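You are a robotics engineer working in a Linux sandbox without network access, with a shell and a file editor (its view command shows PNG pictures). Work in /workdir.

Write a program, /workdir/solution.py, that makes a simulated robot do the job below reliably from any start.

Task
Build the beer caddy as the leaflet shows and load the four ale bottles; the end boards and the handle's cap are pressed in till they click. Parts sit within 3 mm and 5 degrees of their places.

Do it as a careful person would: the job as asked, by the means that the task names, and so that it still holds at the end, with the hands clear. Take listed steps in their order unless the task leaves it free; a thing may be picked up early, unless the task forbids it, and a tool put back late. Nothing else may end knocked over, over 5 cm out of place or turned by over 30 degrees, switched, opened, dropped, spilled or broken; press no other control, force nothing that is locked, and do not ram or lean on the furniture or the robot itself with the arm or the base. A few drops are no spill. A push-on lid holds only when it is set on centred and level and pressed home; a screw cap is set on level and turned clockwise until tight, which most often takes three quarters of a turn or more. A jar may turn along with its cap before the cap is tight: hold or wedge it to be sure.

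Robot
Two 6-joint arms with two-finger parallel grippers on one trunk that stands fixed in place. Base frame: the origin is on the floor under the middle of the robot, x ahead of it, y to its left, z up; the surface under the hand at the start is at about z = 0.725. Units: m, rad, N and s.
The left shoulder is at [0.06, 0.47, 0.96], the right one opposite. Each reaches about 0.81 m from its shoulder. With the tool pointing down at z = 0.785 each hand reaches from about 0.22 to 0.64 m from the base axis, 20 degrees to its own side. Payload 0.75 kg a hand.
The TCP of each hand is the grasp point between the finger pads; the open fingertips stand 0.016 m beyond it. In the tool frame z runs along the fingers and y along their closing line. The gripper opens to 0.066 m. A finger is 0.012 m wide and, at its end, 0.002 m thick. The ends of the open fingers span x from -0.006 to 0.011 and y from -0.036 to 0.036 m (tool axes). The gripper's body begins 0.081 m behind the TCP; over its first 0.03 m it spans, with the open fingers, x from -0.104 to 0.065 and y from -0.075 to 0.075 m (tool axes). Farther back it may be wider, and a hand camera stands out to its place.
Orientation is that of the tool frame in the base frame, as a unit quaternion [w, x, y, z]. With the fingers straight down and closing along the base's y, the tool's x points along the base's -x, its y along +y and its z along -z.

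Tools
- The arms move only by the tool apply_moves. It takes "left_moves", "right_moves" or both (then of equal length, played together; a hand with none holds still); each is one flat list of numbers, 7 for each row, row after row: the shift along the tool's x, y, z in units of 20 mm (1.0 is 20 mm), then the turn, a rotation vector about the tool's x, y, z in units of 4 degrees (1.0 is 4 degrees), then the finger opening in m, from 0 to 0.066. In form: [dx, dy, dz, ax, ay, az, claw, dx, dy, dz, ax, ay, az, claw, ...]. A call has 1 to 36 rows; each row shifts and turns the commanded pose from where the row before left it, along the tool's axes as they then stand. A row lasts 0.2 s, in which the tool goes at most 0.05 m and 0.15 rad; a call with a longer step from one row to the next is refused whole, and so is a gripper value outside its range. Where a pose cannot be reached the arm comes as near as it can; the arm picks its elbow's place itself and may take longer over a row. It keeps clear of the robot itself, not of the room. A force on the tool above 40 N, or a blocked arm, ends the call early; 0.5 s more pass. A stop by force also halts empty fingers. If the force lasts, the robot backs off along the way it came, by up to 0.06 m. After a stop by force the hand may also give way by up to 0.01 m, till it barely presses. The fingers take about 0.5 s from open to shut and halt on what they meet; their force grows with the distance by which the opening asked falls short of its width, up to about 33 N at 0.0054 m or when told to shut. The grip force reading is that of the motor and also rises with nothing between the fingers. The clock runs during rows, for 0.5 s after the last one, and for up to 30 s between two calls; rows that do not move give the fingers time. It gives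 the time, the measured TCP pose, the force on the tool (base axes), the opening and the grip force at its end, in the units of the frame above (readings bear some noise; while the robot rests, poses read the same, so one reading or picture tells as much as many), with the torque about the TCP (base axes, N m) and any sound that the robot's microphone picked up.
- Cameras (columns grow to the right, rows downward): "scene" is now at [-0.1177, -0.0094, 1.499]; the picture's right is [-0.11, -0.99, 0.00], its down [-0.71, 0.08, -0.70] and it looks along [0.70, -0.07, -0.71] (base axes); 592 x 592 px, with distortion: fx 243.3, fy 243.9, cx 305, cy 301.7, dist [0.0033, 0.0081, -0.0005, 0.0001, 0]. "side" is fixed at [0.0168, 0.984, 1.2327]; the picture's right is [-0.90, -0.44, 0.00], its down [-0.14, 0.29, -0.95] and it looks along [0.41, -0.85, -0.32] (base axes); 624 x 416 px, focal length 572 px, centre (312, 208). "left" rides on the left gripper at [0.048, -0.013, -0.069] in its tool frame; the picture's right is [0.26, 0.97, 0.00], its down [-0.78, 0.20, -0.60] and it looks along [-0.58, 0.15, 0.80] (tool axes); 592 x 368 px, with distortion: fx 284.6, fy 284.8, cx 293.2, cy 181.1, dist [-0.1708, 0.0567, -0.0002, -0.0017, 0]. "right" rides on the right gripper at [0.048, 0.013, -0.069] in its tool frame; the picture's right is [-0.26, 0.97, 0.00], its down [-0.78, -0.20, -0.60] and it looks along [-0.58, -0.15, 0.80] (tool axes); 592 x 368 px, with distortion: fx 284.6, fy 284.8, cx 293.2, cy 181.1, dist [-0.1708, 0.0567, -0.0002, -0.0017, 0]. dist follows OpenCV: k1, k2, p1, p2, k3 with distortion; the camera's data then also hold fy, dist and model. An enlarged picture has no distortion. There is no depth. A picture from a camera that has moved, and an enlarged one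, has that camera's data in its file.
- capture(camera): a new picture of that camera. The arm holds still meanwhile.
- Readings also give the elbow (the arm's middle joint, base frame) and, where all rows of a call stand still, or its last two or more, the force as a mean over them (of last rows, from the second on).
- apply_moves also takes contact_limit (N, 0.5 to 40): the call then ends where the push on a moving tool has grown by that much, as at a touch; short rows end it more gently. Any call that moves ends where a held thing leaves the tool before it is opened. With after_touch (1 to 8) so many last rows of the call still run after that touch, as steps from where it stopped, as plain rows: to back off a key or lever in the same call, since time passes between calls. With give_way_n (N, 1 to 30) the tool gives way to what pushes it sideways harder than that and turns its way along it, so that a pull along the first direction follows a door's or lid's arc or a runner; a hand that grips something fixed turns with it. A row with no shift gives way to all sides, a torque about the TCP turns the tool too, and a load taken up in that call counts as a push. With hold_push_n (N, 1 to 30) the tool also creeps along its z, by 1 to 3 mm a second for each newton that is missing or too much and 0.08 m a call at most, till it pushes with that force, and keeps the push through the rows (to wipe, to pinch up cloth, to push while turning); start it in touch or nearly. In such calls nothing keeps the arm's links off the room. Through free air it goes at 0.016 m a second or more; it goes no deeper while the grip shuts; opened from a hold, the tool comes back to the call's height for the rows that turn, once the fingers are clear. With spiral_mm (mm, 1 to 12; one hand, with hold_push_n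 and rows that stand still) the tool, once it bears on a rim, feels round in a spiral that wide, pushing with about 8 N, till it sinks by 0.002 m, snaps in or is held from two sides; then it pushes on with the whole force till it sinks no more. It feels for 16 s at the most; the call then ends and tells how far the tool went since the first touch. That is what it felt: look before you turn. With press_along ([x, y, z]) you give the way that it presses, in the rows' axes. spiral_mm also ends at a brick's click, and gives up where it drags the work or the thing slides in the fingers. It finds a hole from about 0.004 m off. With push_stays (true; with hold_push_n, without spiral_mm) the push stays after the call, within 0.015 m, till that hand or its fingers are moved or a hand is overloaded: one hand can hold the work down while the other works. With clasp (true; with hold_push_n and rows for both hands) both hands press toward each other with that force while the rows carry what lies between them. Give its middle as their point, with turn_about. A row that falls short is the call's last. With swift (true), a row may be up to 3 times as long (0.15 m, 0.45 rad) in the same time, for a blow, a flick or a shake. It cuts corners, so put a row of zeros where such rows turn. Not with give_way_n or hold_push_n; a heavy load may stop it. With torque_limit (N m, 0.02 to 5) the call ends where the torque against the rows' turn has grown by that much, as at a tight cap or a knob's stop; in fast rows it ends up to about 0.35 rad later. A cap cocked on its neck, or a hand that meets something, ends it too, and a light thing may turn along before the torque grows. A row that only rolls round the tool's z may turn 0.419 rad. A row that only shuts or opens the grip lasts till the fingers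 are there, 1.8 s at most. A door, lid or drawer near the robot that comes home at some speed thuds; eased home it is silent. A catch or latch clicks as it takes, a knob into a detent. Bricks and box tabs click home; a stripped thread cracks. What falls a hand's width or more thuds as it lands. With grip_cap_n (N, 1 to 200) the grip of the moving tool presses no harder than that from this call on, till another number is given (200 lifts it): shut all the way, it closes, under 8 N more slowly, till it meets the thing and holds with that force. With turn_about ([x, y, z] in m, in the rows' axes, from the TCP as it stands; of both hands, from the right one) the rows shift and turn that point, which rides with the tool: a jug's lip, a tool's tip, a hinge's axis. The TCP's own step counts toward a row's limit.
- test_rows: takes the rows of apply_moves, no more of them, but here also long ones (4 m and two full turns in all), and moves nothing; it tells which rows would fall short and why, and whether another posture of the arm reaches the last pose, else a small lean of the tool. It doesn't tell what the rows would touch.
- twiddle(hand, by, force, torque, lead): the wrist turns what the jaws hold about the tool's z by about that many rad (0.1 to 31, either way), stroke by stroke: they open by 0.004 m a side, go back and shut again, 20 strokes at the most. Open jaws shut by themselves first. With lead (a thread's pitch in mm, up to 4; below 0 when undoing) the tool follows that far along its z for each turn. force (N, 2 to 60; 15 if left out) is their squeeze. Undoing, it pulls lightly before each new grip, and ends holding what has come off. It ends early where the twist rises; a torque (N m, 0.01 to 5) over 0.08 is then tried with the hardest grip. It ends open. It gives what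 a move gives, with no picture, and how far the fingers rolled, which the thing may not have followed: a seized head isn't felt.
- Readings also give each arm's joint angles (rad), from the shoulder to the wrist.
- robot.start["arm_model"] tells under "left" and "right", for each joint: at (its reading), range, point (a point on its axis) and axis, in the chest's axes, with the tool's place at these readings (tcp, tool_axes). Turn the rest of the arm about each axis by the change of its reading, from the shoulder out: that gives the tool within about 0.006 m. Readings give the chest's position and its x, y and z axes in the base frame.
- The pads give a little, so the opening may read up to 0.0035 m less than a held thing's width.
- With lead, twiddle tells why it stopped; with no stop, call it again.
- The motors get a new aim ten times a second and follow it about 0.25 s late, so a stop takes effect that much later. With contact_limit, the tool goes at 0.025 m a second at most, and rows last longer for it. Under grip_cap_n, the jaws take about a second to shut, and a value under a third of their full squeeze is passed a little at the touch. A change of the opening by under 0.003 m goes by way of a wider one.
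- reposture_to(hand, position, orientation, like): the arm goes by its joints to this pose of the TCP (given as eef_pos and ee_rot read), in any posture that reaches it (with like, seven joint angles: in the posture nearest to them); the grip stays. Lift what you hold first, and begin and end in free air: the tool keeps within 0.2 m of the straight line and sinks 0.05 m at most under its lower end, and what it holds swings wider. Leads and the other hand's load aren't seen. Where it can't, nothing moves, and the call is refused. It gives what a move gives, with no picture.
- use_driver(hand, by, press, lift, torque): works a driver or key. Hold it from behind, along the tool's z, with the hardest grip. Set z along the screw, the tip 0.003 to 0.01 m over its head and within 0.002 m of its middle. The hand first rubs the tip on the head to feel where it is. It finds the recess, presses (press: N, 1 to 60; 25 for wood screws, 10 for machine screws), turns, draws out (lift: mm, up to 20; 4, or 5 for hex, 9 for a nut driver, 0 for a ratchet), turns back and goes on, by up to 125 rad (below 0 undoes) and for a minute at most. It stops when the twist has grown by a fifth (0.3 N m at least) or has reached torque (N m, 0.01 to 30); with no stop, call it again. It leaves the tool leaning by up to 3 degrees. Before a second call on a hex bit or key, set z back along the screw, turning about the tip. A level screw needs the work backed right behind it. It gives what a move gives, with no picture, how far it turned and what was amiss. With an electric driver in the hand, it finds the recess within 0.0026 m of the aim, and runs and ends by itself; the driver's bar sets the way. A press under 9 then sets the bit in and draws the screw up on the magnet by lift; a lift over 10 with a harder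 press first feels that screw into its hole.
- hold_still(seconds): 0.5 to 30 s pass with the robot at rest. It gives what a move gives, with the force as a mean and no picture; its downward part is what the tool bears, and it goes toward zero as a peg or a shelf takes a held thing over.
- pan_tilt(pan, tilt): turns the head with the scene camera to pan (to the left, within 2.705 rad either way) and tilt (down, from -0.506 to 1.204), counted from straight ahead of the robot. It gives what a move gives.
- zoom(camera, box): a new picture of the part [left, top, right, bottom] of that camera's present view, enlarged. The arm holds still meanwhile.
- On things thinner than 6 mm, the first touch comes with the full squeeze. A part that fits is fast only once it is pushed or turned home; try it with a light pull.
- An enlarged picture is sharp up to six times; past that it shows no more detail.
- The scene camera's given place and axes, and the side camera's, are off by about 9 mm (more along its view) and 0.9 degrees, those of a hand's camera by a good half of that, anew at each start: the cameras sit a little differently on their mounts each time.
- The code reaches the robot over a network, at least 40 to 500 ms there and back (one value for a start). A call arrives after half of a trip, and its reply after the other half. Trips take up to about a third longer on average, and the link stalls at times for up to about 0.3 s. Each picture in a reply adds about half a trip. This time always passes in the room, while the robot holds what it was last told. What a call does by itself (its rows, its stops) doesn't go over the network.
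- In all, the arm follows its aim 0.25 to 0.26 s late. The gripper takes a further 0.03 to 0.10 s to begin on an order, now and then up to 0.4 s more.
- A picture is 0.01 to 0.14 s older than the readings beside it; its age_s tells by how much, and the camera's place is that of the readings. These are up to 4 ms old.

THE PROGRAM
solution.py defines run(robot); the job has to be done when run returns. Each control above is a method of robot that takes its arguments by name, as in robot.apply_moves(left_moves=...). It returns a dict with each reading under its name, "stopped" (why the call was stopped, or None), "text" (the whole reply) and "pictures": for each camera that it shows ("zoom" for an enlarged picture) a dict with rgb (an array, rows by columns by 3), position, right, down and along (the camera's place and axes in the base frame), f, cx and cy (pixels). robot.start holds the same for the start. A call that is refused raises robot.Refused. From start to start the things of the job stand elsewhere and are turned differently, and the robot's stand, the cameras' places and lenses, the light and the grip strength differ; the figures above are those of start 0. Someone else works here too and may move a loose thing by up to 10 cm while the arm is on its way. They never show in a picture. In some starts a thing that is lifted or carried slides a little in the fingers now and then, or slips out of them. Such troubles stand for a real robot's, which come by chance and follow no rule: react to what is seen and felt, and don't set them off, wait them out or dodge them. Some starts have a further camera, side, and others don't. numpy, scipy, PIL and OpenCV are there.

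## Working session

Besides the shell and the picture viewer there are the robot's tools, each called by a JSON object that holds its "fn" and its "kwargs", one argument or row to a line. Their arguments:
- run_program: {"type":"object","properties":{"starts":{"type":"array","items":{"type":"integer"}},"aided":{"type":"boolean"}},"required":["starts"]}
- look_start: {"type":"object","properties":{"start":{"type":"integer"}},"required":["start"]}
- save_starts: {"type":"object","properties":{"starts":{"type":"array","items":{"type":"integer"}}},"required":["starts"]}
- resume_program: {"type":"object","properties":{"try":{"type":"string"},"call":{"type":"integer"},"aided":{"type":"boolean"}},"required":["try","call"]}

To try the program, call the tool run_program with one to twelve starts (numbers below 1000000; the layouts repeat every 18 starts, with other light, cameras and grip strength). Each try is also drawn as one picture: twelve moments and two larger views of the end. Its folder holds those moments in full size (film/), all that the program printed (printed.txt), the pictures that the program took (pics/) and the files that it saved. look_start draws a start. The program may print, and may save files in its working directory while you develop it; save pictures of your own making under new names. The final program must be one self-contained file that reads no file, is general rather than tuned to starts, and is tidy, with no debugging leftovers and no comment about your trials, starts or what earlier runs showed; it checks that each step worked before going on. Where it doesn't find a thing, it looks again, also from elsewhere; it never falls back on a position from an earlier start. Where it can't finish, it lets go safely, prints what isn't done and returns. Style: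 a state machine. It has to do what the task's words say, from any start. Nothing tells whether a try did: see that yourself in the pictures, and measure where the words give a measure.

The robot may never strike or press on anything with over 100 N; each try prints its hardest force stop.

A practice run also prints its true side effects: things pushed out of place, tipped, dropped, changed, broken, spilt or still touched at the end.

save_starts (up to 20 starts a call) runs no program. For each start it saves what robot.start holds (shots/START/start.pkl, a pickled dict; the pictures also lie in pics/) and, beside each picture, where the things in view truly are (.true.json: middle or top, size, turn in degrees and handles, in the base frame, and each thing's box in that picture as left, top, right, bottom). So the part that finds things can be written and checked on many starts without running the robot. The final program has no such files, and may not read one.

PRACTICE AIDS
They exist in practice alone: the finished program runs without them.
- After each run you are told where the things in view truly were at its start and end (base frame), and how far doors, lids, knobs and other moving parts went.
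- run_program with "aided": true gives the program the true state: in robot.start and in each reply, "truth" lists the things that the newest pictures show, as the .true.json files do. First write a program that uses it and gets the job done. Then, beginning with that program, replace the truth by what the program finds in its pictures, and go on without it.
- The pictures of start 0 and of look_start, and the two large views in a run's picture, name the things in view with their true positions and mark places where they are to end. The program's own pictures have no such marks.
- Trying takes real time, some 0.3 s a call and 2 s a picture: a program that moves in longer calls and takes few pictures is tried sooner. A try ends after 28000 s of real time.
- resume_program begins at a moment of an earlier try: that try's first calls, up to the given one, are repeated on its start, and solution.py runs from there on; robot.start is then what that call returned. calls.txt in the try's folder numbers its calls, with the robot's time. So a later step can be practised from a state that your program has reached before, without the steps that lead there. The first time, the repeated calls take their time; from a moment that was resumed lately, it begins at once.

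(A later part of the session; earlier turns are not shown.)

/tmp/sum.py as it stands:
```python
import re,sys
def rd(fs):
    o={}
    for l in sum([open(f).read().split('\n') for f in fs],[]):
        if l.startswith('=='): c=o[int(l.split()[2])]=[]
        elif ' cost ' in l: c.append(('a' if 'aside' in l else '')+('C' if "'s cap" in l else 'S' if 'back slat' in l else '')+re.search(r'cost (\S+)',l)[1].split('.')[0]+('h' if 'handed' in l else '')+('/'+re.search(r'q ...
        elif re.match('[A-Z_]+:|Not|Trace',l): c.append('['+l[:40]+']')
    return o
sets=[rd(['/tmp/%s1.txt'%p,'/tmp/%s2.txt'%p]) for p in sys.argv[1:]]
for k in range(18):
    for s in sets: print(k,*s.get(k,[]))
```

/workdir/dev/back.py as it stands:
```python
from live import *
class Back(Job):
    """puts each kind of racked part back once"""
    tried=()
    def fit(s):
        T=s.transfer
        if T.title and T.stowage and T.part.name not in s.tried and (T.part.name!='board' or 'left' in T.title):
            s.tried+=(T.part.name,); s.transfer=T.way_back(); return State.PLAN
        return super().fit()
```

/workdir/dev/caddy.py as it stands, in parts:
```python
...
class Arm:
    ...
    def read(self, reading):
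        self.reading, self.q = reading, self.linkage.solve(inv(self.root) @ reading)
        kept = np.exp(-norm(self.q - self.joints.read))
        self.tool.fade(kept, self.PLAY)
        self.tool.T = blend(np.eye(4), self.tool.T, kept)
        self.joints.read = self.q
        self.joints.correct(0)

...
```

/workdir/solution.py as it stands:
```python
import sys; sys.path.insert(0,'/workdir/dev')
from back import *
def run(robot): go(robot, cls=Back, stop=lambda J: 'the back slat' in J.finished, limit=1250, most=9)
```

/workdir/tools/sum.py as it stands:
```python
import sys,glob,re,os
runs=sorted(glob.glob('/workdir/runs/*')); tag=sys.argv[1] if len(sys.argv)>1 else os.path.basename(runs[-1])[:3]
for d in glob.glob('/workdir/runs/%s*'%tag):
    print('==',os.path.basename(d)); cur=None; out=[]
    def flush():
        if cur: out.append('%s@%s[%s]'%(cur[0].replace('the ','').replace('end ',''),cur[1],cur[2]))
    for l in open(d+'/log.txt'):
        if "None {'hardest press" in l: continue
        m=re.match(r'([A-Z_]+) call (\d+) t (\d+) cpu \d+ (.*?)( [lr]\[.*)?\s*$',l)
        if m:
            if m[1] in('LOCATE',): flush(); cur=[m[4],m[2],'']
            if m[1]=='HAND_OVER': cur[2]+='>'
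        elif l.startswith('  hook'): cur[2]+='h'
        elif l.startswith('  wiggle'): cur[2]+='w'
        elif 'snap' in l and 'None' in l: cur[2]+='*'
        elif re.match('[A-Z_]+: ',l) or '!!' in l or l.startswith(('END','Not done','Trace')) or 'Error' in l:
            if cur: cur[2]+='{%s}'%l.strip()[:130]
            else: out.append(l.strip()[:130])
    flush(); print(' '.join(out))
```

{"fn": "run_program", "kwargs": {
  "starts": [180,174,182,181],
  "aided": true
}}

```text
start 180: the program ran to its end; ended at 699 s after 298 calls; force stops 0; side effects: caddy slat is still touched; picture: runs/060_start180/film.png
truly, at the start (base frame, m): caddy base middle [0.505, -0.047, 0.736], turned -89.0 degrees; caddy slat middle [0.455, 0.195, 0.753], turned -89.0 degrees; caddy slat middle [0.5, 0.195, 0.753], turned -89.0 degrees; caddy handle middle [0.4, 0.189, 0.751], turned 1.0 degrees; ale bottle middle [0.435, -0.204, 0.828], turned -90.0 degrees; ale bottle middle [0.455, -0.314, 0.828], turned -164.0 degrees; ale bottle middle [0.539, -0.199, 0.828], turned -94.0 degrees; ale bottle middle [0.583, -0.294, 0.828], turned -174.0 degrees; caddy end board middle [0.547, 0.196, 0.837], turned 1.0 degrees; caddy end board middle [0.597, 0.197, 0.837], turned 1.0 degrees; handle end cap middle [0.367, -0.261, 0.734], turned 41.0 degrees; salt mill base middle [0.55, -0.645, 0.766], turned -90.0 degrees; mill drawer middle [0.428, -0.52, 0.746], turned -90.0 degrees; parts rack middle [0.495, 0.195, 0.745], turned -89.0 degrees; mill hopper middle [0.44, -0.425, 0.752], turned -90.0 degrees; burr ring middle [0.565, -0.525, 0.735], turned -90.0 degrees
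truly, at the end (base frame, m): caddy base middle [0.41, -0.026, 0.736], turned -90.0 degrees; caddy slat middle [0.489, -0.026, 0.808], turned -90.0 degrees; caddy slat middle [0.499, 0.196, 0.753], turned -89.0 degrees; caddy handle middle [0.399, 0.189, 0.751], turned 1.0 degrees; ale bottle middle [0.435, -0.204, 0.828], turned -90.0 degrees; ale bottle middle [0.455, -0.314, 0.828], turned -164.0 degrees; ale bottle middle [0.539, -0.199, 0.828], turned -94.0 degrees; ale bottle middle [0.583, -0.294, 0.828], turned -174.0 degrees; caddy end board middle [0.409, -0.108, 0.838], turned -91.0 degrees; caddy end board middle [0.41, 0.056, 0.838], turned 89.0 degrees; handle end cap middle [0.367, -0.261, 0.734], turned 41.0 degrees; leaflet middle [0.726, -0.017, 0.83], turned -88.0 degrees; parts rack middle [0.494, 0.196, 0.745], turned -89.0 degrees; mill hopper middle [0.44, -0.425, 0.752], turned -90.0 degrees; mill spindle middle [0.565, -0.43, 0.791], turned -90.0 degrees; spindle rest middle [0.565, -0.43, 0.733], turned -90.0 degrees
RELEASE 3

start 174: the program ran to its end; ended at 717 s after 283 calls; force stops 0; side effects: caddy slat is still touched; picture: runs/060_start174/film.png
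truly, at the start (base frame, m): caddy base middle [0.477, -0.053, 0.736], turned -94.0 degrees; caddy slat middle [0.382, 0.191, 0.753], turned -86.0 degrees; caddy slat middle [0.427, 0.194, 0.753], turned -86.0 degrees; caddy handle middle [0.327, 0.182, 0.751], turned 4.0 degrees; ale bottle middle [0.489, -0.211, 0.828], turned 178.0 degrees; ale bottle middle [0.368, -0.239, 0.828], turned -167.0 degrees; ale bottle middle [0.309, -0.114, 0.828], turned 149.0 degrees; ale bottle middle [0.582, -0.345, 0.828], turned -163.0 degrees; caddy end board middle [0.474, 0.197, 0.837], turned 4.0 degrees; caddy end board middle [0.524, 0.2, 0.837], turned 4.0 degrees; handle end cap middle [0.353, -0.328, 0.734], turned -139.0 degrees; parts rack middle [0.422, 0.193, 0.745], turned -86.0 degrees; mill hopper middle [0.39, -0.425, 0.752], turned -90.0 degrees; mill spindle middle [0.515, -0.43, 0.791], turned -90.0 degrees; steel mixing bowl middle [0.75, -0.22, 1.112], turned 90.0 degrees; spindle rest middle [0.515, -0.43, 0.733], turned -90.0 degrees
truly, at the end (base frame, m): caddy base middle [0.359, -0.029, 0.736], turned -90.0 degrees; caddy slat middle [0.381, 0.191, 0.796], turned -86.0 degrees; caddy slat middle [0.427, 0.194, 0.753], turned -86.0 degrees; caddy handle middle [0.328, 0.182, 0.751], turned 4.0 degrees; ale bottle middle [0.489, -0.211, 0.828], turned 178.0 degrees; ale bottle middle [0.368, -0.239, 0.828], turned -167.0 degrees; ale bottle middle [0.47, -0.322, 0.828], turned 104.0 degrees; ale bottle middle [0.582, -0.345, 0.828], turned -163.0 degrees; caddy end board middle [0.359, -0.111, 0.838], turned -90.0 degrees; caddy end board middle [0.36, 0.053, 0.838], turned 90.0 degrees; handle end cap middle [0.353, -0.328, 0.734], turned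 -139.0 degrees; parts rack middle [0.422, 0.193, 0.745], turned -86.0 degrees; whole butter stick middle [0.34, 0.4, 0.747], turned -90.0 degrees; microwave dish middle [0.44, 0.445, 0.748], turned -90.0 degrees; butter board middle [0.34, 0.445, 0.728], turned -90.0 degrees; mill hopper middle [0.39, -0.425, 0.752], turned -90.0 degrees
PLAN 3

start 182: the program ran to its end; ended at 736 s after 307 calls; force stops 0; side effects: caddy end is still touched; picture: runs/060_start182/film.png
truly, at the start (base frame, m): caddy base middle [0.514, -0.048, 0.736], turned -91.0 degrees; caddy slat middle [0.424, 0.2, 0.753], turned -89.0 degrees; caddy slat middle [0.469, 0.2, 0.753], turned -89.0 degrees; caddy handle middle [0.369, 0.193, 0.751], turned 1.0 degrees; ale bottle middle [0.475, -0.204, 0.828], turned -102.0 degrees; ale bottle middle [0.454, -0.312, 0.828], turned 155.0 degrees; ale bottle middle [0.354, -0.067, 0.828], turned 25.0 degrees; ale bottle middle [0.555, -0.314, 0.828], turned -116.0 degrees; caddy end board middle [0.516, 0.201, 0.837], turned 1.0 degrees; caddy end board middle [0.566, 0.202, 0.837], turned 1.0 degrees; handle end cap middle [0.379, -0.216, 0.734], turned 154.0 degrees; parts rack middle [0.464, 0.2, 0.745], turned -89.0 degrees; whole butter stick middle [0.39, 0.4, 0.747], turned -90.0 degrees; butter board middle [0.39, 0.445, 0.728], turned -90.0 degrees; microwave dish middle [0.49, 0.445, 0.748], turned -90.0 degrees; mill hopper middle [0.44, -0.425, 0.752], turned -90.0 degrees
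truly, at the end (base frame, m): caddy base middle [0.407, -0.028, 0.736], turned -89.0 degrees; caddy slat middle [0.423, 0.2, 0.753], turned -89.0 degrees; caddy slat middle [0.468, 0.201, 0.753], turned -89.0 degrees; caddy handle middle [0.368, 0.193, 0.751], turned 1.0 degrees; ale bottle middle [0.475, -0.204, 0.828], turned -102.0 degrees; ale bottle middle [0.454, -0.312, 0.828], turned 155.0 degrees; ale bottle middle [0.596, -0.223, 0.828], turned 25.0 degrees; ale bottle middle [0.555, -0.314, 0.828], turned -116.0 degrees; caddy end board middle [0.409, -0.11, 0.838], turned -89.0 degrees; caddy end board middle [0.406, 0.054, 0.838], turned 91.0 degrees; parts rack middle [0.463, 0.2, 0.745], turned -89.0 degrees; leaflet middle [0.723, 0.005, 0.83], turned -91.0 degrees; whole butter stick middle [0.39, 0.4, 0.747], turned -90.0 degrees; butter board middle [0.39, 0.445, 0.728], turned -90.0 degrees; microwave dish middle [0.49, 0.445, 0.748], turned -90.0 degrees; mill hopper middle [0.44, -0.425, 0.752], turned -90.0 degrees
RELEASE 2

start 181: the program ran to its end; ended at 766 s after 327 calls; force stops 0; side effects: caddy slat is still touched; picture: runs/060_start181/film.png
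truly, at the start (base frame, m): caddy base middle [0.474, -0.084, 0.736], turned -90.0 degrees; caddy slat middle [0.383, 0.155, 0.753], turned -88.0 degrees; caddy slat middle [0.428, 0.157, 0.753], turned -88.0 degrees; caddy handle middle [0.328, 0.148, 0.751], turned 2.0 degrees; ale bottle middle [0.353, -0.253, 0.828], turned -178.0 degrees; ale bottle middle [0.358, -0.348, 0.828], turned -57.0 degrees; ale bottle middle [0.529, -0.279, 0.828], turned -72.0 degrees; ale bottle middle [0.481, -0.371, 0.828], turned 110.0 degrees; caddy end board middle [0.475, 0.158, 0.837], turned 2.0 degrees; caddy end board middle [0.525, 0.16, 0.837], turned 2.0 degrees; handle end cap middle [0.316, -0.079, 0.734], turned -142.0 degrees; parts rack middle [0.423, 0.157, 0.745], turned -88.0 degrees; whole butter stick middle [0.34, 0.35, 0.747], turned -90.0 degrees; mill hopper middle [0.39, -0.475, 0.752], turned -90.0 degrees; mill spindle middle [0.515, -0.48, 0.791], turned -90.0 degrees; leaflet middle [0.677, -0.065, 0.83], turned -92.0 degrees
truly, at the end (base frame, m): caddy base middle [0.359, -0.063, 0.736], turned -90.0 degrees; caddy slat middle [0.438, -0.062, 0.807], turned -90.0 degrees; caddy slat middle [0.429, 0.156, 0.753], turned -88.0 degrees; caddy handle middle [0.329, 0.148, 0.751], turned 2.0 degrees; ale bottle middle [0.353, -0.253, 0.828], turned -178.0 degrees; ale bottle middle [0.358, -0.348, 0.828], turned -57.0 degrees; ale bottle middle [0.529, -0.279, 0.828], turned -72.0 degrees; ale bottle middle [0.481, -0.371, 0.828], turned 110.0 degrees; caddy end board middle [0.36, -0.145, 0.838], turned -90.0 degrees; caddy end board middle [0.359, 0.019, 0.838], turned 90.0 degrees; handle end cap middle [0.295, -0.223, 0.734], turned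 4.0 degrees; leaflet middle [0.677, -0.065, 0.83], turned -92.0 degrees; parts rack middle [0.425, 0.156, 0.745], turned -88.0 degrees; mill hopper middle [0.39, -0.475, 0.752], turned -90.0 degrees; mill spindle middle [0.515, -0.48, 0.791], turned -90.0 degrees; spindle rest middle [0.515, -0.48, 0.733], turned -90.0 degrees
RELEASE 3
```

```bash
cd /workdir; cp dev/caddy.py solution.py; for d in runs/060_*; do echo "== $d"; grep -E "^[A-Z_]+:|!!|Trace" $d/log.txt | grep -v heard | cut -c1-140; awk '/^FIT.*(aside (board|slat)|back slat)/{p=1} /^(RELEASE|RECOVER)/{p=0} p&&/^FIT|watch/' $d/log.txt | sed 's/ rot.*//; s/  */ /g' | tr '\n' ';' | cut -c1-1000; echo; done; python3 /tmp/sum.py n b | awk '{k=$0; gsub(/\/0\.[0-9]*/,"",k); if(NR%2){a=$0;ka=k} else if(k!=ka) print a " | " $0}'
```

```text
== runs/060_start174
FIT call 216 t 536 cpu 28 aside board ; watch 221 off [ 4.9 0.5 44.3]; watch 225 off [ 0.7 -1.8 45.9]; watch 229 off [ 1.1 0.9 -1. ];

== runs/060_start180
PLAN: there is no way to move the slat
FIT call 163 t 389 cpu 28 aside board ; watch 166 off [ 2.2 -2.7 39.4]; watch 169 off [-0.4 -1.5 42.3]; watch 173 off [-0.8 -1.1 0.4];FIT call 235 t 564 cpu 36 the back slat ;FIT call 236 t 570 cpu 36 aside slat ; watch 239 off [-0.1 -0.8 25.7]; watch 243 off [-0.3 -4.3 0.5];FIT call 260 t 634 cpu 41 the back slat ; watch 264 off [ 2.8 -3.9 64.7] [ 5. -3.2 80.5]; watch 270 off [-1.6 0.2 44.4] [-1. 0.2 43.4]; watch 276 off [-0.9 -0.1 43.3] [-0.7 -0.1 41.4]; watch 282 off [-0.5 0.5 45.1] [-0.5 0.5 44.1]; watch 286 off [-2. 0.3 33.3] [-1.7 0.4 31.2]; watch 290 off [-0.6 0.3 16.6] [-0.6 0.3 14.3]; watch 294 off [ 0.6 -0.9 11.2] [-0.1 -0.9 10. ]; watch 298 off [-0.3 -0. 1. ] [-0. 0. -0.3];

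== runs/060_start181
FIT: the board doesn't go back into the rack
PLAN: there is no way to move the slat
FIT call 173 t 415 cpu 22 aside board ; watch 176 off [ 0.5 2.1 42. ]; watch 180 off [ 6.5 -0.8 31.8];FIT: the board doesn't go back into the rack;FIT call 189 t 450 cpu 24 aside board ; watch 194 off [ 3.7 -0.2 43.6]; watch 197 off [ 0.5 -0. 43.3]; watch 201 off [0.4 0.3 0.5];FIT call 257 t 618 cpu 33 the back slat ;FIT call 258 t 624 cpu 33 aside slat ; watch 261 off [ 2.1 -2.6 23.1]; watch 264 off [ 0. -0.8 29.7]; watch 268 off [0.4 1. 0.4];FIT call 293 t 712 cpu 39 the back slat ; watch 297 off [ 4.4 2.8 70.8] [ 4.9 2.8 71.8]; watch 303 off [ 0.4 0.8 44.6] [ 0.5 0.8 44.2]; watch 307 off [ 1.2 -0.6 35.5] [ 1.7 -0.6 36.1]; watch 311 off [ 2.2 -1.2 19.4] [ 2.4 -1.2 19.7]; watch 315 off [ 1.2 -1.1 18.4] [ 0.8 -1.1 17.8]; watch 319 off [ 0.6 -0.8 13.9] [-0.4 -0.7 12.9]; watch 323 off [-0.3 0.2 2.7] [-0.4 0.2 1.3]; watch 327 off [ 0. -0.3 -0.6] [-0.3 -0.3 -0.2];

== runs/060_start182
FIND_PARTS: a bottle isn't found
FIT call 255 t 604 cpu 39 aside board ; watch 260 off [ 3.9 0.3 50.4]; watch 263 off [-0.5 -1.3 43. ]; watch 267 off [0.2 2.6 0.1];

0 2 4h 1 S7h 1 2 C12 4 2 1 1 | 0 2 4h 1 S7/0.56 1 2 C12 4 2 1 1
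1 a3 1 4h 1 S7/0.76 2 3 a0 C3 2 1 1 1 | 1 a3 1 4h 1 S5h 2 3 a0 C3 2 1 1 1
2 a1 2 4h 1 S8/0.71 1 3 C4 4 2 1 1 | 2 a1 2 4h 1 S6/0.61 1 3 C4 4 2 1 1
5 a0 2 3 1 S2 1 3 a0 C4 3 2 1 1 | 5 a0 2 2/0.70 1 S2/0.70 1 3 a0 C4 3 2/0.73 1 1
6 a0 a0 2 4h 1 S3 1 3 C3 3 2 1 1 | 6 a0 a0 2 4/0.70 1 S3/0.69 1 3 C3 3 2 1 1
7 3 4h 1 S7h/0.77 1 2 a1 C4 4 2 1 1 | 7 3 4h 1 S6h/0.77 1 2 a1 C4 4 2 1 1
8 a0 1 4h 1 S12/0.62 2 3 a0 C3 2 2 1 1 | 8 a0 1 4h 1 S5h 2 3 a0 C3 2 2 1 1
10 a0 a0 2 3 1 S2 1 3 a0 C3 3 2 1 1 | 10 a0 a0 2 2/0.71 1 S2/0.71 1 3 C23 3 2/0.73 1 1
11 a0 2 2 1 S2 1 3 a0 C4 8h 4 2 1 | 11 a0 2 2 1 S2/0.69 1 3 a0 C4 7h 4 2 1
12 a0 1 4h 1 S4 1 3 a0 C3 3 1 1 1 | 12 a0 1 4h 1 S3/0.60 1 3 a0 C3 3 1 1 1
14 a3 3 4h 8 a3 S7h 4 3 C5 4 2 2 1 | 14 a3 3 4h 8 a3 S6h/0.70 4/0.75 3 C3 4 2 2 1
15 a1 a0 a3 3 2 1 S2 1 2 C8 8h 4 2 1 | 15 a1 a0 a3 3 2 1 S2/0.67 1 2 C8 7h/0.76 4 2 1
16 a6h a3 1 1 1 S1 1 3 a0 a0 C6 5 8h 7h 2 | 16 a6h a3 1 1 1 S1 1 3 a0 C10 4 8h/0.71 7h 2
```

```bash
cd /workdir; grep -n "400\]" -n src/i_plan.py; grep -n "def relayed" -A60 src/i_plan.py
```

```text
212:        for first, second in zip(*np.unravel_index(np.argsort(costs, None)[:400], costs.shape)):
195:    def relayed(self, giver, poses, grips, taking):
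196-        """The best plans in which the giver hands the part to the other arm."""
197-        taker, meeting, seats, plans = self.scene.other(giver), self.meetings(), self.berth.seats, []
198-        seconds = GRIPS[self.part.name].spun(SYMMETRIES[self.part.name][::6])
199-        putting = 1.5 * self.strain(taker, self.berth, seconds) + 2 * seconds.costs
200-        usable = np.isfinite(putting).any(0)
201-        if not usable.any():
202-            return plans
203-        seconds = seconds.only(usable)
204-        giving = (taking[:, None] + self.transit(giver, poses, meeting.seats, grips)
205-                  + 0.5 * self.strain(giver, meeting, grips))
206-        getting = (putting[:, None, usable] + self.transit(taker, self.berth.gate(seats), meeting.seats, seconds)
207-                   + 0.5 * self.strain(taker, meeting, seconds))
208-        passing = giving.min(0)[:, :, None] + getting.min(0)[:, None]
209-        costs = passing.min(0) + self.HANDOVER_COST
210-        for depth, least in ((0, 0.025), (-0.04, 0.06), (-0.1, 0.09)):
211-            costs[cdist(grips.poses @ [0, 0, depth, 1], seconds.poses @ [0, 0, depth, 1]) < least] = np.inf
212-        for first, second in zip(*np.unravel_index(np.argsort(costs, None)[:400], costs.shape)):
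213-            if np.isinf(costs[first, second]) or len(plans) == 20:
214-                break
215-            gap = ball_gap(grips.swept(grips.poses[first]), seconds.swept(seconds.poses[second]))
216-            if gap > 0.006:
217-                place = passing[:, first, second].argmin()
218-                holds = [Hold(giver, grips, grips.poses[first], poses[giving[:, place, first].argmin()]),
219-                         Hold(taker, seconds, seconds.poses[second], meeting.seats[place])]
220-                plans.append(Plan(costs[first, second] + 100 * max(0.016 - gap, 0), holds,
221-                                  seats[getting[:, place, second].argmin()]))
222-        return plans
223-
224-    def workable(self, plans):
225-        """The cheapest of the plans that has a free way."""
226-        for plan in for_at_most(12, sorted(plans, key=lambda plan: plan.cost)[:4]):
227-            goals = [hold.at for hold in plan.holds[1:]] + [self.berth.gate(plan.seat)]
228-            offsets = ZERO if self.holder else self.lift, ZERO
229-            if np.isfinite(plan.cost) and all(map(self.passable, plan.holds, goals, offsets)):
230-                return plan
231-        return None
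232-
233-    def best(self, grips):
234-        takings = [(arm, *self.takings(arm, grips)) for arm in self.scene.arms]
235-        takings = [taking for taking in takings if taking[-1].size]
236-        directs = [plan for taking in takings for plan in self.direct(*taking)]
237-        easy = self.workable([plan for plan in directs if plan.cost < 2 * self.HANDOVER_COST])
238-        if easy:
239-            return easy
240-        relays = [plan for taking in takings for plan in self.relayed(*taking)]
241-        groups = sorted((directs, relays), key=lambda plans: min((plan.cost for plan in plans), default=0))
242-        return self.workable(groups[0]) or self.workable(groups[1])
243-
244-
```

```bash
cd /workdir; ls runs | tail -8; ls runs/060_start180; grep -n "no way to move" -B12 -A10 runs/060_start180/log.txt | cut -c1-220
```

```text
056_start182
056_start183
058_start181
059_start181
060_start174
060_start180
060_start181
060_start182
calls.txt
film
film.png
log.pkl
log.txt
ov
pics
printed.txt
solution.py
state_0.pkl
state_115.pkl
state_116.pkl
state_142.pkl
state_144.pkl
state_146.pkl
state_150.pkl
state_159.pkl
state_161.pkl
state_163.pkl
state_173.pkl
state_175.pkl
state_178.pkl
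state_182.pkl
state_190.pkl
state_192.pkl
state_211.pkl
state_213.pkl
state_215.pkl
state_219.pkl
state_227.pkl
state_233.pkl
state_235.pkl
state_236.pkl
state_243.pkl
state_245.pkl
state_247.pkl
state_25.pkl
state_251.pkl
state_259.pkl
state_260.pkl
state_298.pkl
state_59.pkl
state_62.pkl
state_7.pkl
state_70.pkl
state_71.pkl
state_77.pkl
state_79.pkl
state_81.pkl
state_85.pkl
state_97.pkl
233-      see 216 scene cap ok 0.93/108/z0 moved 0.1 mm 0.0 deg
234-      see 216 scene bottle ok 0.81/184/z2 moved 1.4 mm 0.1 deg
235-      see 216 scene bottle ok 0.79/182/z1 moved 0.3 mm 0.1 deg
236-      see 216 scene bottle ok 0.74/185/z1 moved 0.2 mm 0.0 deg
237-      see 216 scene bottle ok 0.81/184/z1 moved 0.7 mm 0.0 deg
238-      see 219 left slat ok 0.96/238/z1 moved 0.8 mm 0.4 deg
239-PLAN call 219 t 515 cpu 34 the back slat 
240-GRASP call 219 t 515 cpu 35 the back slat l[  0 -18  32] z[ 0.  -0.6 -0.8][0.4 0.7 1.8 1.1 0.6 1.2]
241-      see 223 left slat ok 0.94/106/z1 moved 0.7 mm 0.1 deg
242-  grip left 225 0 -> 7.1
243-      see 227 left slat ok 0.90/68/z2 moved 1.4 mm 4.8 deg
244-PLAN call 227 t 539 cpu 35 the back slat 
245:PLAN: there is no way to move the slat
246-RECOVER call 227 t 539 cpu 35 the back slat 
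247-      see 228 left slat ok 0.90/67/z1 moved 2.3 mm 0.9 deg
248-      see 230 right slat ok 0.76/207/z8 0.93/209/z3 moved 2.6 mm 5.8 deg
249-      see 231 left slat ok 0.79/63/z1 0.83/62/z2 0.92/67/z1 moved 1.6 mm 6.4 deg
250-      see 233 right base ok 0.94/801/z2 moved 0.9 mm 0.2 deg
251-PLAN call 233 t 550 cpu 36 the back slat 
252-CARRY call 233 t 550 cpu 36 the back slat 
253-FIT call 235 t 564 cpu 36 the back slat 
254-PLAN call 235 t 564 cpu 36 aside slat 
255-CARRY call 235 t 564 cpu 36 aside slat 
```

```bash
cd /workdir; sed -i 's/np.argsort(costs, None)\[:400\]/np.argsort(costs, None)[:2500]/' src/i_plan.py; python3 tools/build.py; cd dev; (time python3 off.py 8 > /tmp/o8.txt 2>&1) 2>&1 | grep real & (python3 off.py 1 > /tmp/o1.txt 2>&1); wait; grep -h "slat" /tmp/o8.txt /tmp/o1.txt | cut -c1-200; cd ..; sed -n 255,300p runs/060_start180/log.txt | cut -c1-200; echo; grep -n "no way to move" -B6 -A22 runs/060_start181/log.txt | cut -c1-200
```

```text
real	0m25.681s
  the back slat l[  0 -64  32] z[ 0.   0.6 -0.8] > r[ 0 18 33] z[ 0.  -0.2 -1. ] cost 5.0 q3 1.25 handed cpu 6
  the front slat l[ 0  3 33] z[ 0.  -0.2 -1. ] cost 2.4 q3 0.93 cpu 1
  the back slat l[  0 -64  32] z[ 0.   0.6 -0.8] > r[ 0 18 33] z[ 0.  -0.2 -1. ] cost 5.1 q3 1.19 handed cpu 5
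  the front slat l[  0 -27  34] z[ 0.  0. -1.] cost 2.2 q3 0.94 cpu 1
CARRY call 235 t 564 cpu 36 aside slat 
FIT call 236 t 570 cpu 36 aside slat 
      see 238 left rack ok 0.93/148/z1 moved 0.5 mm 0.1 deg
      see 238 left slat ok 0.92/68/z1 moved 0.9 mm 1.3 deg
      see 239 side rack ok 0.97/461/z1 moved 0.1 mm 0.0 deg
      see 239 side slat ok 0.61/100/z6 0.89/104/z3 moved 1.3 mm 4.6 deg
  watch 239 off [-0.1 -0.8 25.7] rot [-5.1 -0.6  1.7] doubt [0.6 1.8 1. ] caddy [495.  205.3] 1.4
  wiggle 10.9 1 2.5
      see 242 left rack ok 0.94/109/z1 moved 0.2 mm 0.0 deg
      see 242 left slat ok 0.97/65/z1 moved 0.8 mm 0.7 deg
      see 243 side rack ok 0.96/453/z1 moved 0.2 mm 0.0 deg
      see 243 side slat ok 0.91/88/z2 moved 1.2 mm 0.9 deg
  watch 243 off [-0.3 -4.3  0.5] rot [ 0.1 -0.2 -0.5] doubt [0.2 0.5 0.3] caddy [494.8 205.4] 1.4
RELEASE call 243 t 585 cpu 37 aside slat 
  grip left 244 0.026000000000000002 -> 26.0
CHECK call 245 t 590 cpu 37 aside slat 
      see 247 left rack ok 0.93/515/z2 moved 0.6 mm 0.1 deg
      see 247 left slat ok 0.95/147/z0 moved 0.7 mm 0.1 deg
  seated? [-0.2 -4.7  1.2  0.  -0.1 -0.6]
CHOOSE call 247 t 595 cpu 37 aside slat 
LOCATE call 247 t 595 cpu 38 the back slat 
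      see 248 scene cap ok 0.83/50/z1 moved 0.3 mm 0.0 deg
      see 248 scene bottle NO 0.00/0/z0 0.00/0/z0 0.00/0/z0 moved 0.0 mm 0.0 deg
      see 248 scene bottle ok 0.91/58/z1 moved 0.8 mm 0.0 deg
      see 248 scene bottle ok 0.94/14/z1 moved 0.4 mm 0.0 deg
      see 248 scene bottle ok 0.75/178/z1 moved 0.5 mm 0.0 deg
      see 249 side bottle ok 0.98/35/z0 moved 0.1 mm 0.0 deg
      see 251 left slat ok 0.81/262/z3 0.83/262/z2 moved 4.9 mm 0.5 deg
PLAN call 251 t 603 cpu 39 the back slat 
GRASP call 251 t 603 cpu 40 the back slat l[  0 -26  32] z[ 0.  -0.6 -0.8][0.4 0.7 1.8 1.2 0.7 1. ]
      see 255 left slat ok 0.97/99/z1 moved 0.7 mm 0.3 deg
  grip left 257 0 -> 6.7
      see 259 left slat ok 0.84/72/z2 moved 1.2 mm 5.1 deg
PLAN call 259 t 627 cpu 40 the back slat 
CARRY call 259 t 627 cpu 40 the back slat 
FIT call 260 t 634 cpu 41 the back slat 
      see 262 right base ok 0.91/598/z2 moved 1.2 mm 0.0 deg
      see 262 right slat ok 0.89/203/z3 moved 3.4 mm 5.4 deg
      see 263 left base ok 0.82/190/z1 0.83/187/z1 moved 0.8 mm 0.1 deg
      see 263 left slat ok 0.94/71/z1 moved 0.5 mm 0.4 deg
      see 264 side base ok 0.85/916/z2 moved 0.5 mm 0.2 deg
      see 264 side slat ok 0.90/85/z2 moved 0.9 mm 0.1 deg
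  watch 264 off [ 2.8 -3.9 64.7] [ 5.  -3.2 80.5] rot [-5.5 -2.6  0.9] doubt [0.2 0.4 0.2] caddy [412.4 -18.6] -0.1
      see 268 right base ok 0.89/546/z2 moved 0.8 mm 0.1 deg
      see 268 right slat ok 0.92/162/z1 moved 0.5 mm 0.3 deg
      see 269 left base ok 0.86/240/z2 moved 0.7 mm 0.1 deg

302-PLAN call 276 t 662 cpu 36 the back slat 
303-GRASP call 276 t 662 cpu 37 the back slat l[  0 -18  32] z[ 0.  -0.6 -0.8][0.6 0.6 1.9 1.2 0.5 1.1]
304-      see 280 left slat ok 0.96/172/z1 moved 0.4 mm 0.6 deg
305-  grip left 283 0 -> 7.0
306-      see 285 left slat ok 0.74/55/z3 0.78/57/z3 0.89/89/z2 moved 3.1 mm 8.8 deg
307-PLAN call 285 t 688 cpu 37 the back slat 
308:PLAN: there is no way to move the slat
309-RECOVER call 285 t 688 cpu 38 the back slat 
310-      see 286 left slat ok 0.86/70/z0 moved 0.7 mm 0.4 deg
311-      see 288 right slat ok 0.54/233/z5 0.64/232/z3 0.90/231/z2 moved 4.8 mm 8.9 deg
312-      see 289 left slat ok 0.90/81/z1 moved 0.6 mm 0.2 deg
313-      see 291 right base ok 0.96/866/z2 moved 0.3 mm 0.2 deg
314-PLAN call 291 t 699 cpu 39 the back slat 
315-CARRY call 291 t 699 cpu 39 the back slat 
316-FIT call 293 t 712 cpu 39 the back slat 
317-      see 295 right base ok 0.93/649/z2 moved 0.7 mm 0.1 deg
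318-      see 295 right slat ok 0.91/168/z1 moved 1.2 mm 0.8 deg
319-      see 296 left base ok 0.95/327/z1 moved 0.4 mm 0.0 deg
320-      see 296 left slat ok 0.90/80/z2 moved 0.3 mm 0.6 deg
321-      see 297 side base ok 0.83/880/z2 0.84/880/z2 moved 1.1 mm 0.1 deg
322-      see 297 side slat ok 0.95/148/z1 moved 0.3 mm 0.1 deg
323-  watch 297 off [ 4.4  2.8 70.8] [ 4.9  2.8 71.8] rot [-0.3 -0.5  0.2] doubt [0.1 0.3 0.2] caddy [363.  -59.9] 0.2
324-      see 301 right base ok 0.94/592/z1 moved 0.1 mm 0.0 deg
325-      see 301 right slat ok 0.94/125/z1 moved 0.5 mm 0.3 deg
326-      see 302 left base ok 0.94/299/z1 moved 0.2 mm 0.0 deg
327-      see 302 left slat ok 0.93/81/z1 moved 0.1 mm 0.3 deg
328-      see 303 side base ok 0.84/824/z1 moved 0.4 mm 0.0 deg
329-      see 303 side slat ok 0.84/109/z1 moved 0.1 mm 0.1 deg
330-  watch 303 off [ 0.4  0.8 44.6] [ 0.5  0.8 44.2] rot [0.1 0.1 0. ] doubt [0.1 0.3 0.2] caddy [363.  -59.7] 0.2
```

```bash
cd /workdir; sed -n 1,194p src/i_plan.py; sed -n 244,330p src/i_plan.py
```

```text
# ---------------------------------------------------------------- grips and plans

LIFTS = dict(base=0.028, board=0.06, slat=0.045, handle=0.04, cap=0.03, bottle=0.03)


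def for_at_most(seconds, items):
    """The items, for as long as the time to think about them lasts."""
    deadline = time.process_time() + seconds
    return itertools.takewhile(lambda _: time.process_time() < deadline, items)


@dataclasses.dataclass
class Grips:
    """Tool poses on a part, what each costs, the part's width there, and how far to open and stand back."""
    poses: np.ndarray
    costs: np.ndarray
    width: float
    opening: float
    back: float
    makeshift: bool = False

    def only(self, chosen):
        return dataclasses.replace(self, poses=self.poses[chosen], costs=self.costs[chosen])

    def spun(self, spins):
        poses = (spins[:, None] @ self.poses).reshape(-1, 4, 4)
        return dataclasses.replace(self, poses=poses, costs=np.tile(self.costs, len(spins)))

    def swept(self, grip):
        """Balls round the open hand on its way to a grip."""
        hand = hand_balls(self.opening)
        return np.vstack([moved(hand, grip @ shift(-back * Z)) for back in (0, self.back / 2, self.back)])


def pinches(name, width, opening, closings, down, spots, tilts, cost, reach=0, back=40, makeshift=False):
    """Grips at each spot, with the tool tilted about the closing line, either way round."""
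    poses, costs = [], []
    for closing, spot, tilt, flip in itertools.product(closings, spots, tilts, (1, -1)):
        along = rot(tilt * DEG * closing) @ down
        axes = np.array([np.cross(flip * closing, along), flip * closing, along])
        poses.append(pose(axes.T, np.array(spot) * MM) @ shift((-2.7 * MM, 0, -reach * MM)))
        costs.append(cost(*spot, abs(tilt)))
    grips = Grips(np.array(poses), np.array(costs), width * MM, opening * MM, back * MM, makeshift)
    if name is None:
        return grips
    return grips.only(Obstacles(SHAPES[name].hulls).gaps(np.array([*map(grips.swept, poses)])).min(1) > 1.5 * MM)


GRIPS = dict(
    base=pinches(None, 46, 62, unit([(41, 35, 0), (-41, 35, 0)]), -Z, [(0, 0, 14)], range(-30, 31, 10),
                 lambda x, y, z, tilt: tilt / 60, reach=16),
    board=pinches("board", 12, 28, [Y], -Z,
                  [(0, 0, 160), (0, 0, 135), (0, 0, 118), (15, 0, 120), (-15, 0, 120), (35, 0, 115), (-35, 0, 115)],
                  range(-90, 91, 15), lambda x, y, z, tilt: (x / 18) ** 2 + tilt / 300, back=80),
    slat=pinches("slat", 8, 26, [X], -Z, [(0, y, 31) for y in (*range(-60, 61, 15), -38, -22, 22, 38)],
                 (*range(-70, 71, 10), -35, 35), lambda x, y, z, tilt: abs(y) / 60 + tilt / 300, reach=3),
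    handle=pinches("handle", 30, 48, [X], Z, [(0, 0, -6)], range(20, 101, 10),
                   lambda x, y, z, tilt: abs(tilt - 60) / 200, reach=4),
    cap=pinches("cap", 30, 48, [X], -Z, [(0, 0, 11)], range(0, 71, 10),
                lambda x, y, z, tilt: tilt / 200 + max(tilt - 50, 0) / 4, reach=9),
    bottle=pinches("bottle", 26, 46, [X], -Z, [(0, 0, z) for z in (163, 184, 192, 199)], range(20, 81, 10),
                   lambda x, y, z, tilt: abs(tilt - 55) / 100 + ((z - 184) / 14) ** 2, reach=5, back=50))
GRIPS_WHEN_FLAT = dict(
    board=pinches("board", 46.6, 60, [X], Y, [(0, 0, 186)], range(-30, 31, 15),
                  lambda x, y, z, tilt: tilt / 30, reach=11, makeshift=True),
    slat=pinches("slat", 40, 49, [Z], X, [(0, y, 20) for y in range(-60, 61, 15)], range(-45, 46, 15),
                 lambda x, y, z, tilt: abs(y) / 60 + tilt / 100, reach=13, makeshift=True),
    bottle=pinches("bottle", 28, 48, [X], -Z, [(0, 0, 199)], range(45, 136, 15),
                   lambda x, y, z, tilt: abs(tilt - 90) / 100, reach=3))
POKES = pinches(None, 0, 5, [X], Z, [(0, 0, -13.2)], range(0, 41, 10), lambda x, y, z, tilt: tilt / 40, reach=16.5)


@dataclasses.dataclass
class Berth:
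    """Where a part is to go or lies: equally good poses on a host, and the hand's way in, as shifts from them."""
    host: Part
    seats: np.ndarray
    entry: list

    def axes(self):
        return self.host.world() if self.host else np.eye(4)

    def world(self, seat, offset=ZERO):
        return self.axes() @ shift(offset) @ seat

    def gate(self, seat):
        return self.world(seat, self.entry[0])


@dataclasses.dataclass
class Hold:
    """An arm's grip on a part that stands at a pose."""
    arm: Arm
    kind: Grips
    grip: np.ndarray
    at: np.ndarray

    def posture(self, offset=ZERO):
        return self.arm.posture(shift(offset) @ self.at @ self.grip)


@dataclasses.dataclass
class Plan:
    """One hold, or two with a handover between them, and the seat that the last one gets to."""
    cost: float
    holds: list
    seat: np.ndarray


class Planner:
    """Finds the holds that take one part from where it is to a berth.

    Fitting a part needs reach to spare, so a BENT_ELBOW is preferred; postures that the arm has missed are shunned.
    """

    HANDOVER_COST, BENT_ELBOW = 1.5, 0.8

    def __init__(self, scene, part, berth, lift=ZERO, ignore=(), agreed=()):
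        self.scene, self.part, self.berth = scene, part, berth
        self.lift, self.agreed, self.holder = lift, agreed, scene.holder(part)
        self.obstacles, self.surroundings = (scene.obstacles(ignore=[*scene.family(part), *ignore], leeway=leeway)
                                             for leeway in (0, 0.006 if self.holder else 0.014))

    def strain(self, arm, berth, grips):
        """How awkward each grip is at each seat and on the way in; infinite where it can't be done."""
        hand = hand_balls(grips.opening)
        tools = [berth.world(berth.seats, offset)[:, None] @ grips.poses for offset in berth.entry]
        weights = [[WEIGHTS[self.part.name]]] * len(tools) + [[0], [0]]
        tools += [tools[-1] @ shift(-back * Z) for back in (grips.back / 2, grips.back)]
        postures = arm.posture(np.reshape(tools, (len(tools), -1, 4, 4)))
        slack = arm.linkage.slack(postures, np.array(weights)).min(0)
        least_slack, least_gap = (0, -5 * MM) if arm is self.holder else (0.03, -3 * MM * grips.makeshift)
        least_gap -= self.scene.squeeze
        gaps = np.where((slack > least_slack) & (np.ptp(postures, axis=0).max(1) < 1.5), 1.0, -1.0)
        obstacles = self.surroundings if berth.host else self.obstacles
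        for some in postures:
            alive = gaps > least_gap
            gaps[alive] = np.minimum(gaps[alive], arm.clearance(some[alive], obstacles, hand))
        misses = sum(np.abs(postures - q).max(2).min(0) < 0.45 for q in arm.missed)
        costs = (8 * np.maximum(0.55 - slack, 0) ** 2 + 15 * np.maximum(0.2 - slack, 0) + 5 * misses
                 + 0.15 * np.abs(postures[0, :, 3]) + 2 * np.maximum(1 - gaps / 0.02, 0) ** 2
                 + 15 * bool(berth.host) * np.maximum(self.BENT_ELBOW - postures[:, :, 2].min(0), 0))
        return np.where((gaps > least_gap) & (misses < 3), costs, np.inf).reshape(len(berth.seats), -1)

    def easiest(self, arms, grips):
        """The easiest hold on the part at the berth."""
        costs = np.array([self.strain(arm, self.berth, grips) for arm in arms]) + grips.costs
        if np.isinf(costs.min()):
            raise DeadEnd(f"no hand can get at the {self.part.name}")
        arm, seat, grip = np.unravel_index(costs.argmin(), costs.shape)
        return Hold(arms[arm], grips, grips.poses[grip], self.berth.seats[seat])

    def takings(self, arm, grips):
        """The poses of the part, the grips that the arm can take on it and the cost of each pair."""
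        if self.holder:
            poses, grips = self.part.world()[None], dataclasses.replace(grips.only([0]), poses=inv(self.part.T)[None])
            costs = np.full((1, 1), 0 if arm is self.holder else np.inf)
        else:
            poses = self.part.world() @ SYMMETRIES[self.part.name]
            costs = 0.7 * self.strain(arm, Berth(None, poses, [self.lift, ZERO]), grips) + grips.costs
        usable = np.isfinite(costs).any(0)
        return poses, grips.only(usable), costs[:, usable]

    def passable(self, hold, goal, offset=ZERO):
        hand = np.vstack([hand_balls(hold.kind.width), moved(self.part.shape.balls, inv(hold.grip))])
        ends = hold.posture(offset), hold.arm.posture(goal @ hold.grip)
        return Route(hold.arm, ends, self.obstacles, hand, self.part).find()

    def transit(self, arm, starts, goals, grips):
        """What it costs to carry the part from each start to each goal with each grip."""
        change = arm.posture(starts[:, None] @ grips.poses)[:, None] - arm.posture(goals[:, None] @ grips.poses)
        rolls = np.abs([change[..., 3], change[..., 3] + change[..., 5]])
        return 0.1 * np.linalg.norm(change, axis=3) + 5 * np.maximum(rolls.max(0) - 3, 0)

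    def direct(self, arm, poses, grips, taking):
        """The plans in which the arm does it all; with a makeshift grip they are the last resort."""
        seats = self.berth.seats
        costs = (taking[:, None] + self.transit(arm, poses, self.berth.gate(seats), grips)
                 + 1.5 * self.strain(arm, self.berth, grips) + 10 * grips.makeshift)
        for grip, cost in zip(grips.poses, np.moveaxis(costs, 2, 0)):
            start, seat = np.unravel_index(cost.argmin(), cost.shape)
            yield Plan(cost.min(), [Hold(arm, grips, grip, poses[start])], seats[seat])

    def meetings(self):
        """Poses of the part in free air between the arms, with the one agreed on in an earlier plan."""
        random, shape = self.scene.belief.random, self.part.shape
        upright, roll = self.berth.world(self.berth.seats[0])[:3, :3], 1.3 * Y * (self.part.name == "slat")
        axes = [rot(random.uniform(0, 2 * np.pi) * Z) @ upright @ rot(random.uniform(-1, 1) * roll) for _ in range(300)]
        places = random.uniform((0.22, -0.06, 0.9), (0.38, 0.06, 1.06), (300, 3))
        poses = poses_of(axes, places) @ shift(-shape.middle())
        room = self.obstacles.gaps(np.array([moved(shape.balls, T) for T in poses])).min(1)
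        roomiest = poses[np.argsort(-np.minimum(room, 0.04), kind="stable")[:100]]
        return Berth(None, np.array([*self.agreed, *roomiest]), [ZERO])
```

```bash
cd /workdir/dev; (python3 off.py 0 > /tmp/o0.txt 2>&1) & (python3 off.py 2 > /tmp/o2.txt 2>&1); wait; cat /tmp/o0.txt /tmp/o2.txt | cut -c1-200; cd ..; awk 'length>120' dev/caddy.py; cp dev/caddy.py solution.py; cp solution.py /tmp/sol_C.py; python3 -c "import ast;ast.parse(open('solution.py').read())"; grep -n "open(\|pickle\|import " solution.py | head -20
```

```text
== layout 0 [0. 0.]
  the base r[-2 -2 30] z[ 0.2  0.3 -0.9] cost 2.3 q3 1.42 cpu 2
  the right end board l[ 16   0 118] z[-0.9  0.  -0.5] > r[  3   0 161] z[ 0.3  0.  -1. ] cost 4.5 q3 1.39 handed cpu 3
  the left end board l[ -2   0 120] z[-0.7  0.  -0.7] cost 1.5 q3 1.58 cpu 1
  the back slat l[  0 -64  32] z[ 0.   0.6 -0.8] > r[ 0  4 33] z[ 0.  -0.3 -0.9] cost 7.6 q3 0.79 handed cpu 3
  the front slat l[ 0  3 33] z[ 0.  -0.2 -1. ] cost 1.6 q3 1.12 cpu 1
  the handle l[ 0  4 -4] z[ 0.  -1.   0.2] cost 2.8 q3 1.47 cpu 1
  the handle's cap r[ 0 -8 16] z[ 0.   0.6 -0.8] cost 12.6 q3 2.35 cpu 1
  the back left bottle r[  0  -6 200] z[ 0.   0.8 -0.6] cost 4.5 q3 1.12 cpu 2
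  the back right bottle r[  0   0 205] z[ 0.   0.5 -0.9] cost 2.7 q3 0.94 cpu 1
  the front left bottle r[  0  -2 189] z[ 0.   0.8 -0.6] cost 1.1 q3 1.34 cpu 1
  the front right bottle r[  0  -1 190] z[ 0.   0.6 -0.8] cost 1.1 q3 1.20 cpu 1
The caddy is built and loaded.
  sim 890 cpu 16 11
== layout 2 [0. 0.]
  aside bottle[ 0.59 -0.22] r[  0  -5 195] z[ 0.   0.5 -0.9] cost 1.3 q3 1.25 cpu 2
  the base r[-2 -2 30] z[ 0.2  0.3 -0.9] cost 2.6 q3 1.40 cpu 0
  the right end board l[-16   0 118] z[ 0.9  0.  -0.5] > r[ -3   0 161] z[-0.3  0.  -1. ] cost 4.5 q3 1.37 handed cpu 2
  the left end board l[  2   0 120] z[ 0.7  0.  -0.7] cost 1.1 q3 1.60 cpu 1
  the back slat l[  0 -18  32] z[ 0.  -0.6 -0.8] cost 8.9 q3 0.71 cpu 2
  the front slat l[ 0 -3 33] z[ 0.   0.2 -1. ] cost 1.6 q3 1.14 cpu 1
  the handle l[ 0  4 -4] z[ 0.  -1.   0.2] cost 3.0 q3 1.49 cpu 0
  the handle's cap r[ 0 -6 19] z[ 0.   0.3 -0.9] cost 4.0 q3 2.23 cpu 1
  the back left bottle r[  0  -6 200] z[ 0.   0.8 -0.6] cost 4.7 q3 1.09 cpu 2
  the back right bottle r[  0   0 205] z[ 0.   0.5 -0.9] cost 2.8 q3 0.91 cpu 1
  the front left bottle r[  0  -6 185] z[ 0.   0.8 -0.6] cost 1.1 q3 1.33 cpu 1
  the front right bottle r[  0  -1 190] z[ 0.   0.6 -0.8] cost 1.2 q3 1.17 cpu 1
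The caddy is built and loaded.
  sim 891 cpu 14 11
7:import contextlib
8:import dataclasses
9:import enum
10:import functools
11:import itertools
12:import time
14:import cv2
15:import numpy as np
16:from scipy.spatial import ConvexHull, cKDTree
17:from scipy.spatial.distance import cdist
18:from scipy.spatial.transform import Rotation
```

```bash
cd /workdir; cmp dev/caddy.py solution.py && echo same; grep -n "2500" solution.py; ls runs | tail -3
```

```text
same
1866:        for first, second in zip(*np.unravel_index(np.argsort(costs, None)[:2500], costs.shape)):
060_start180
060_start181
060_start182
```

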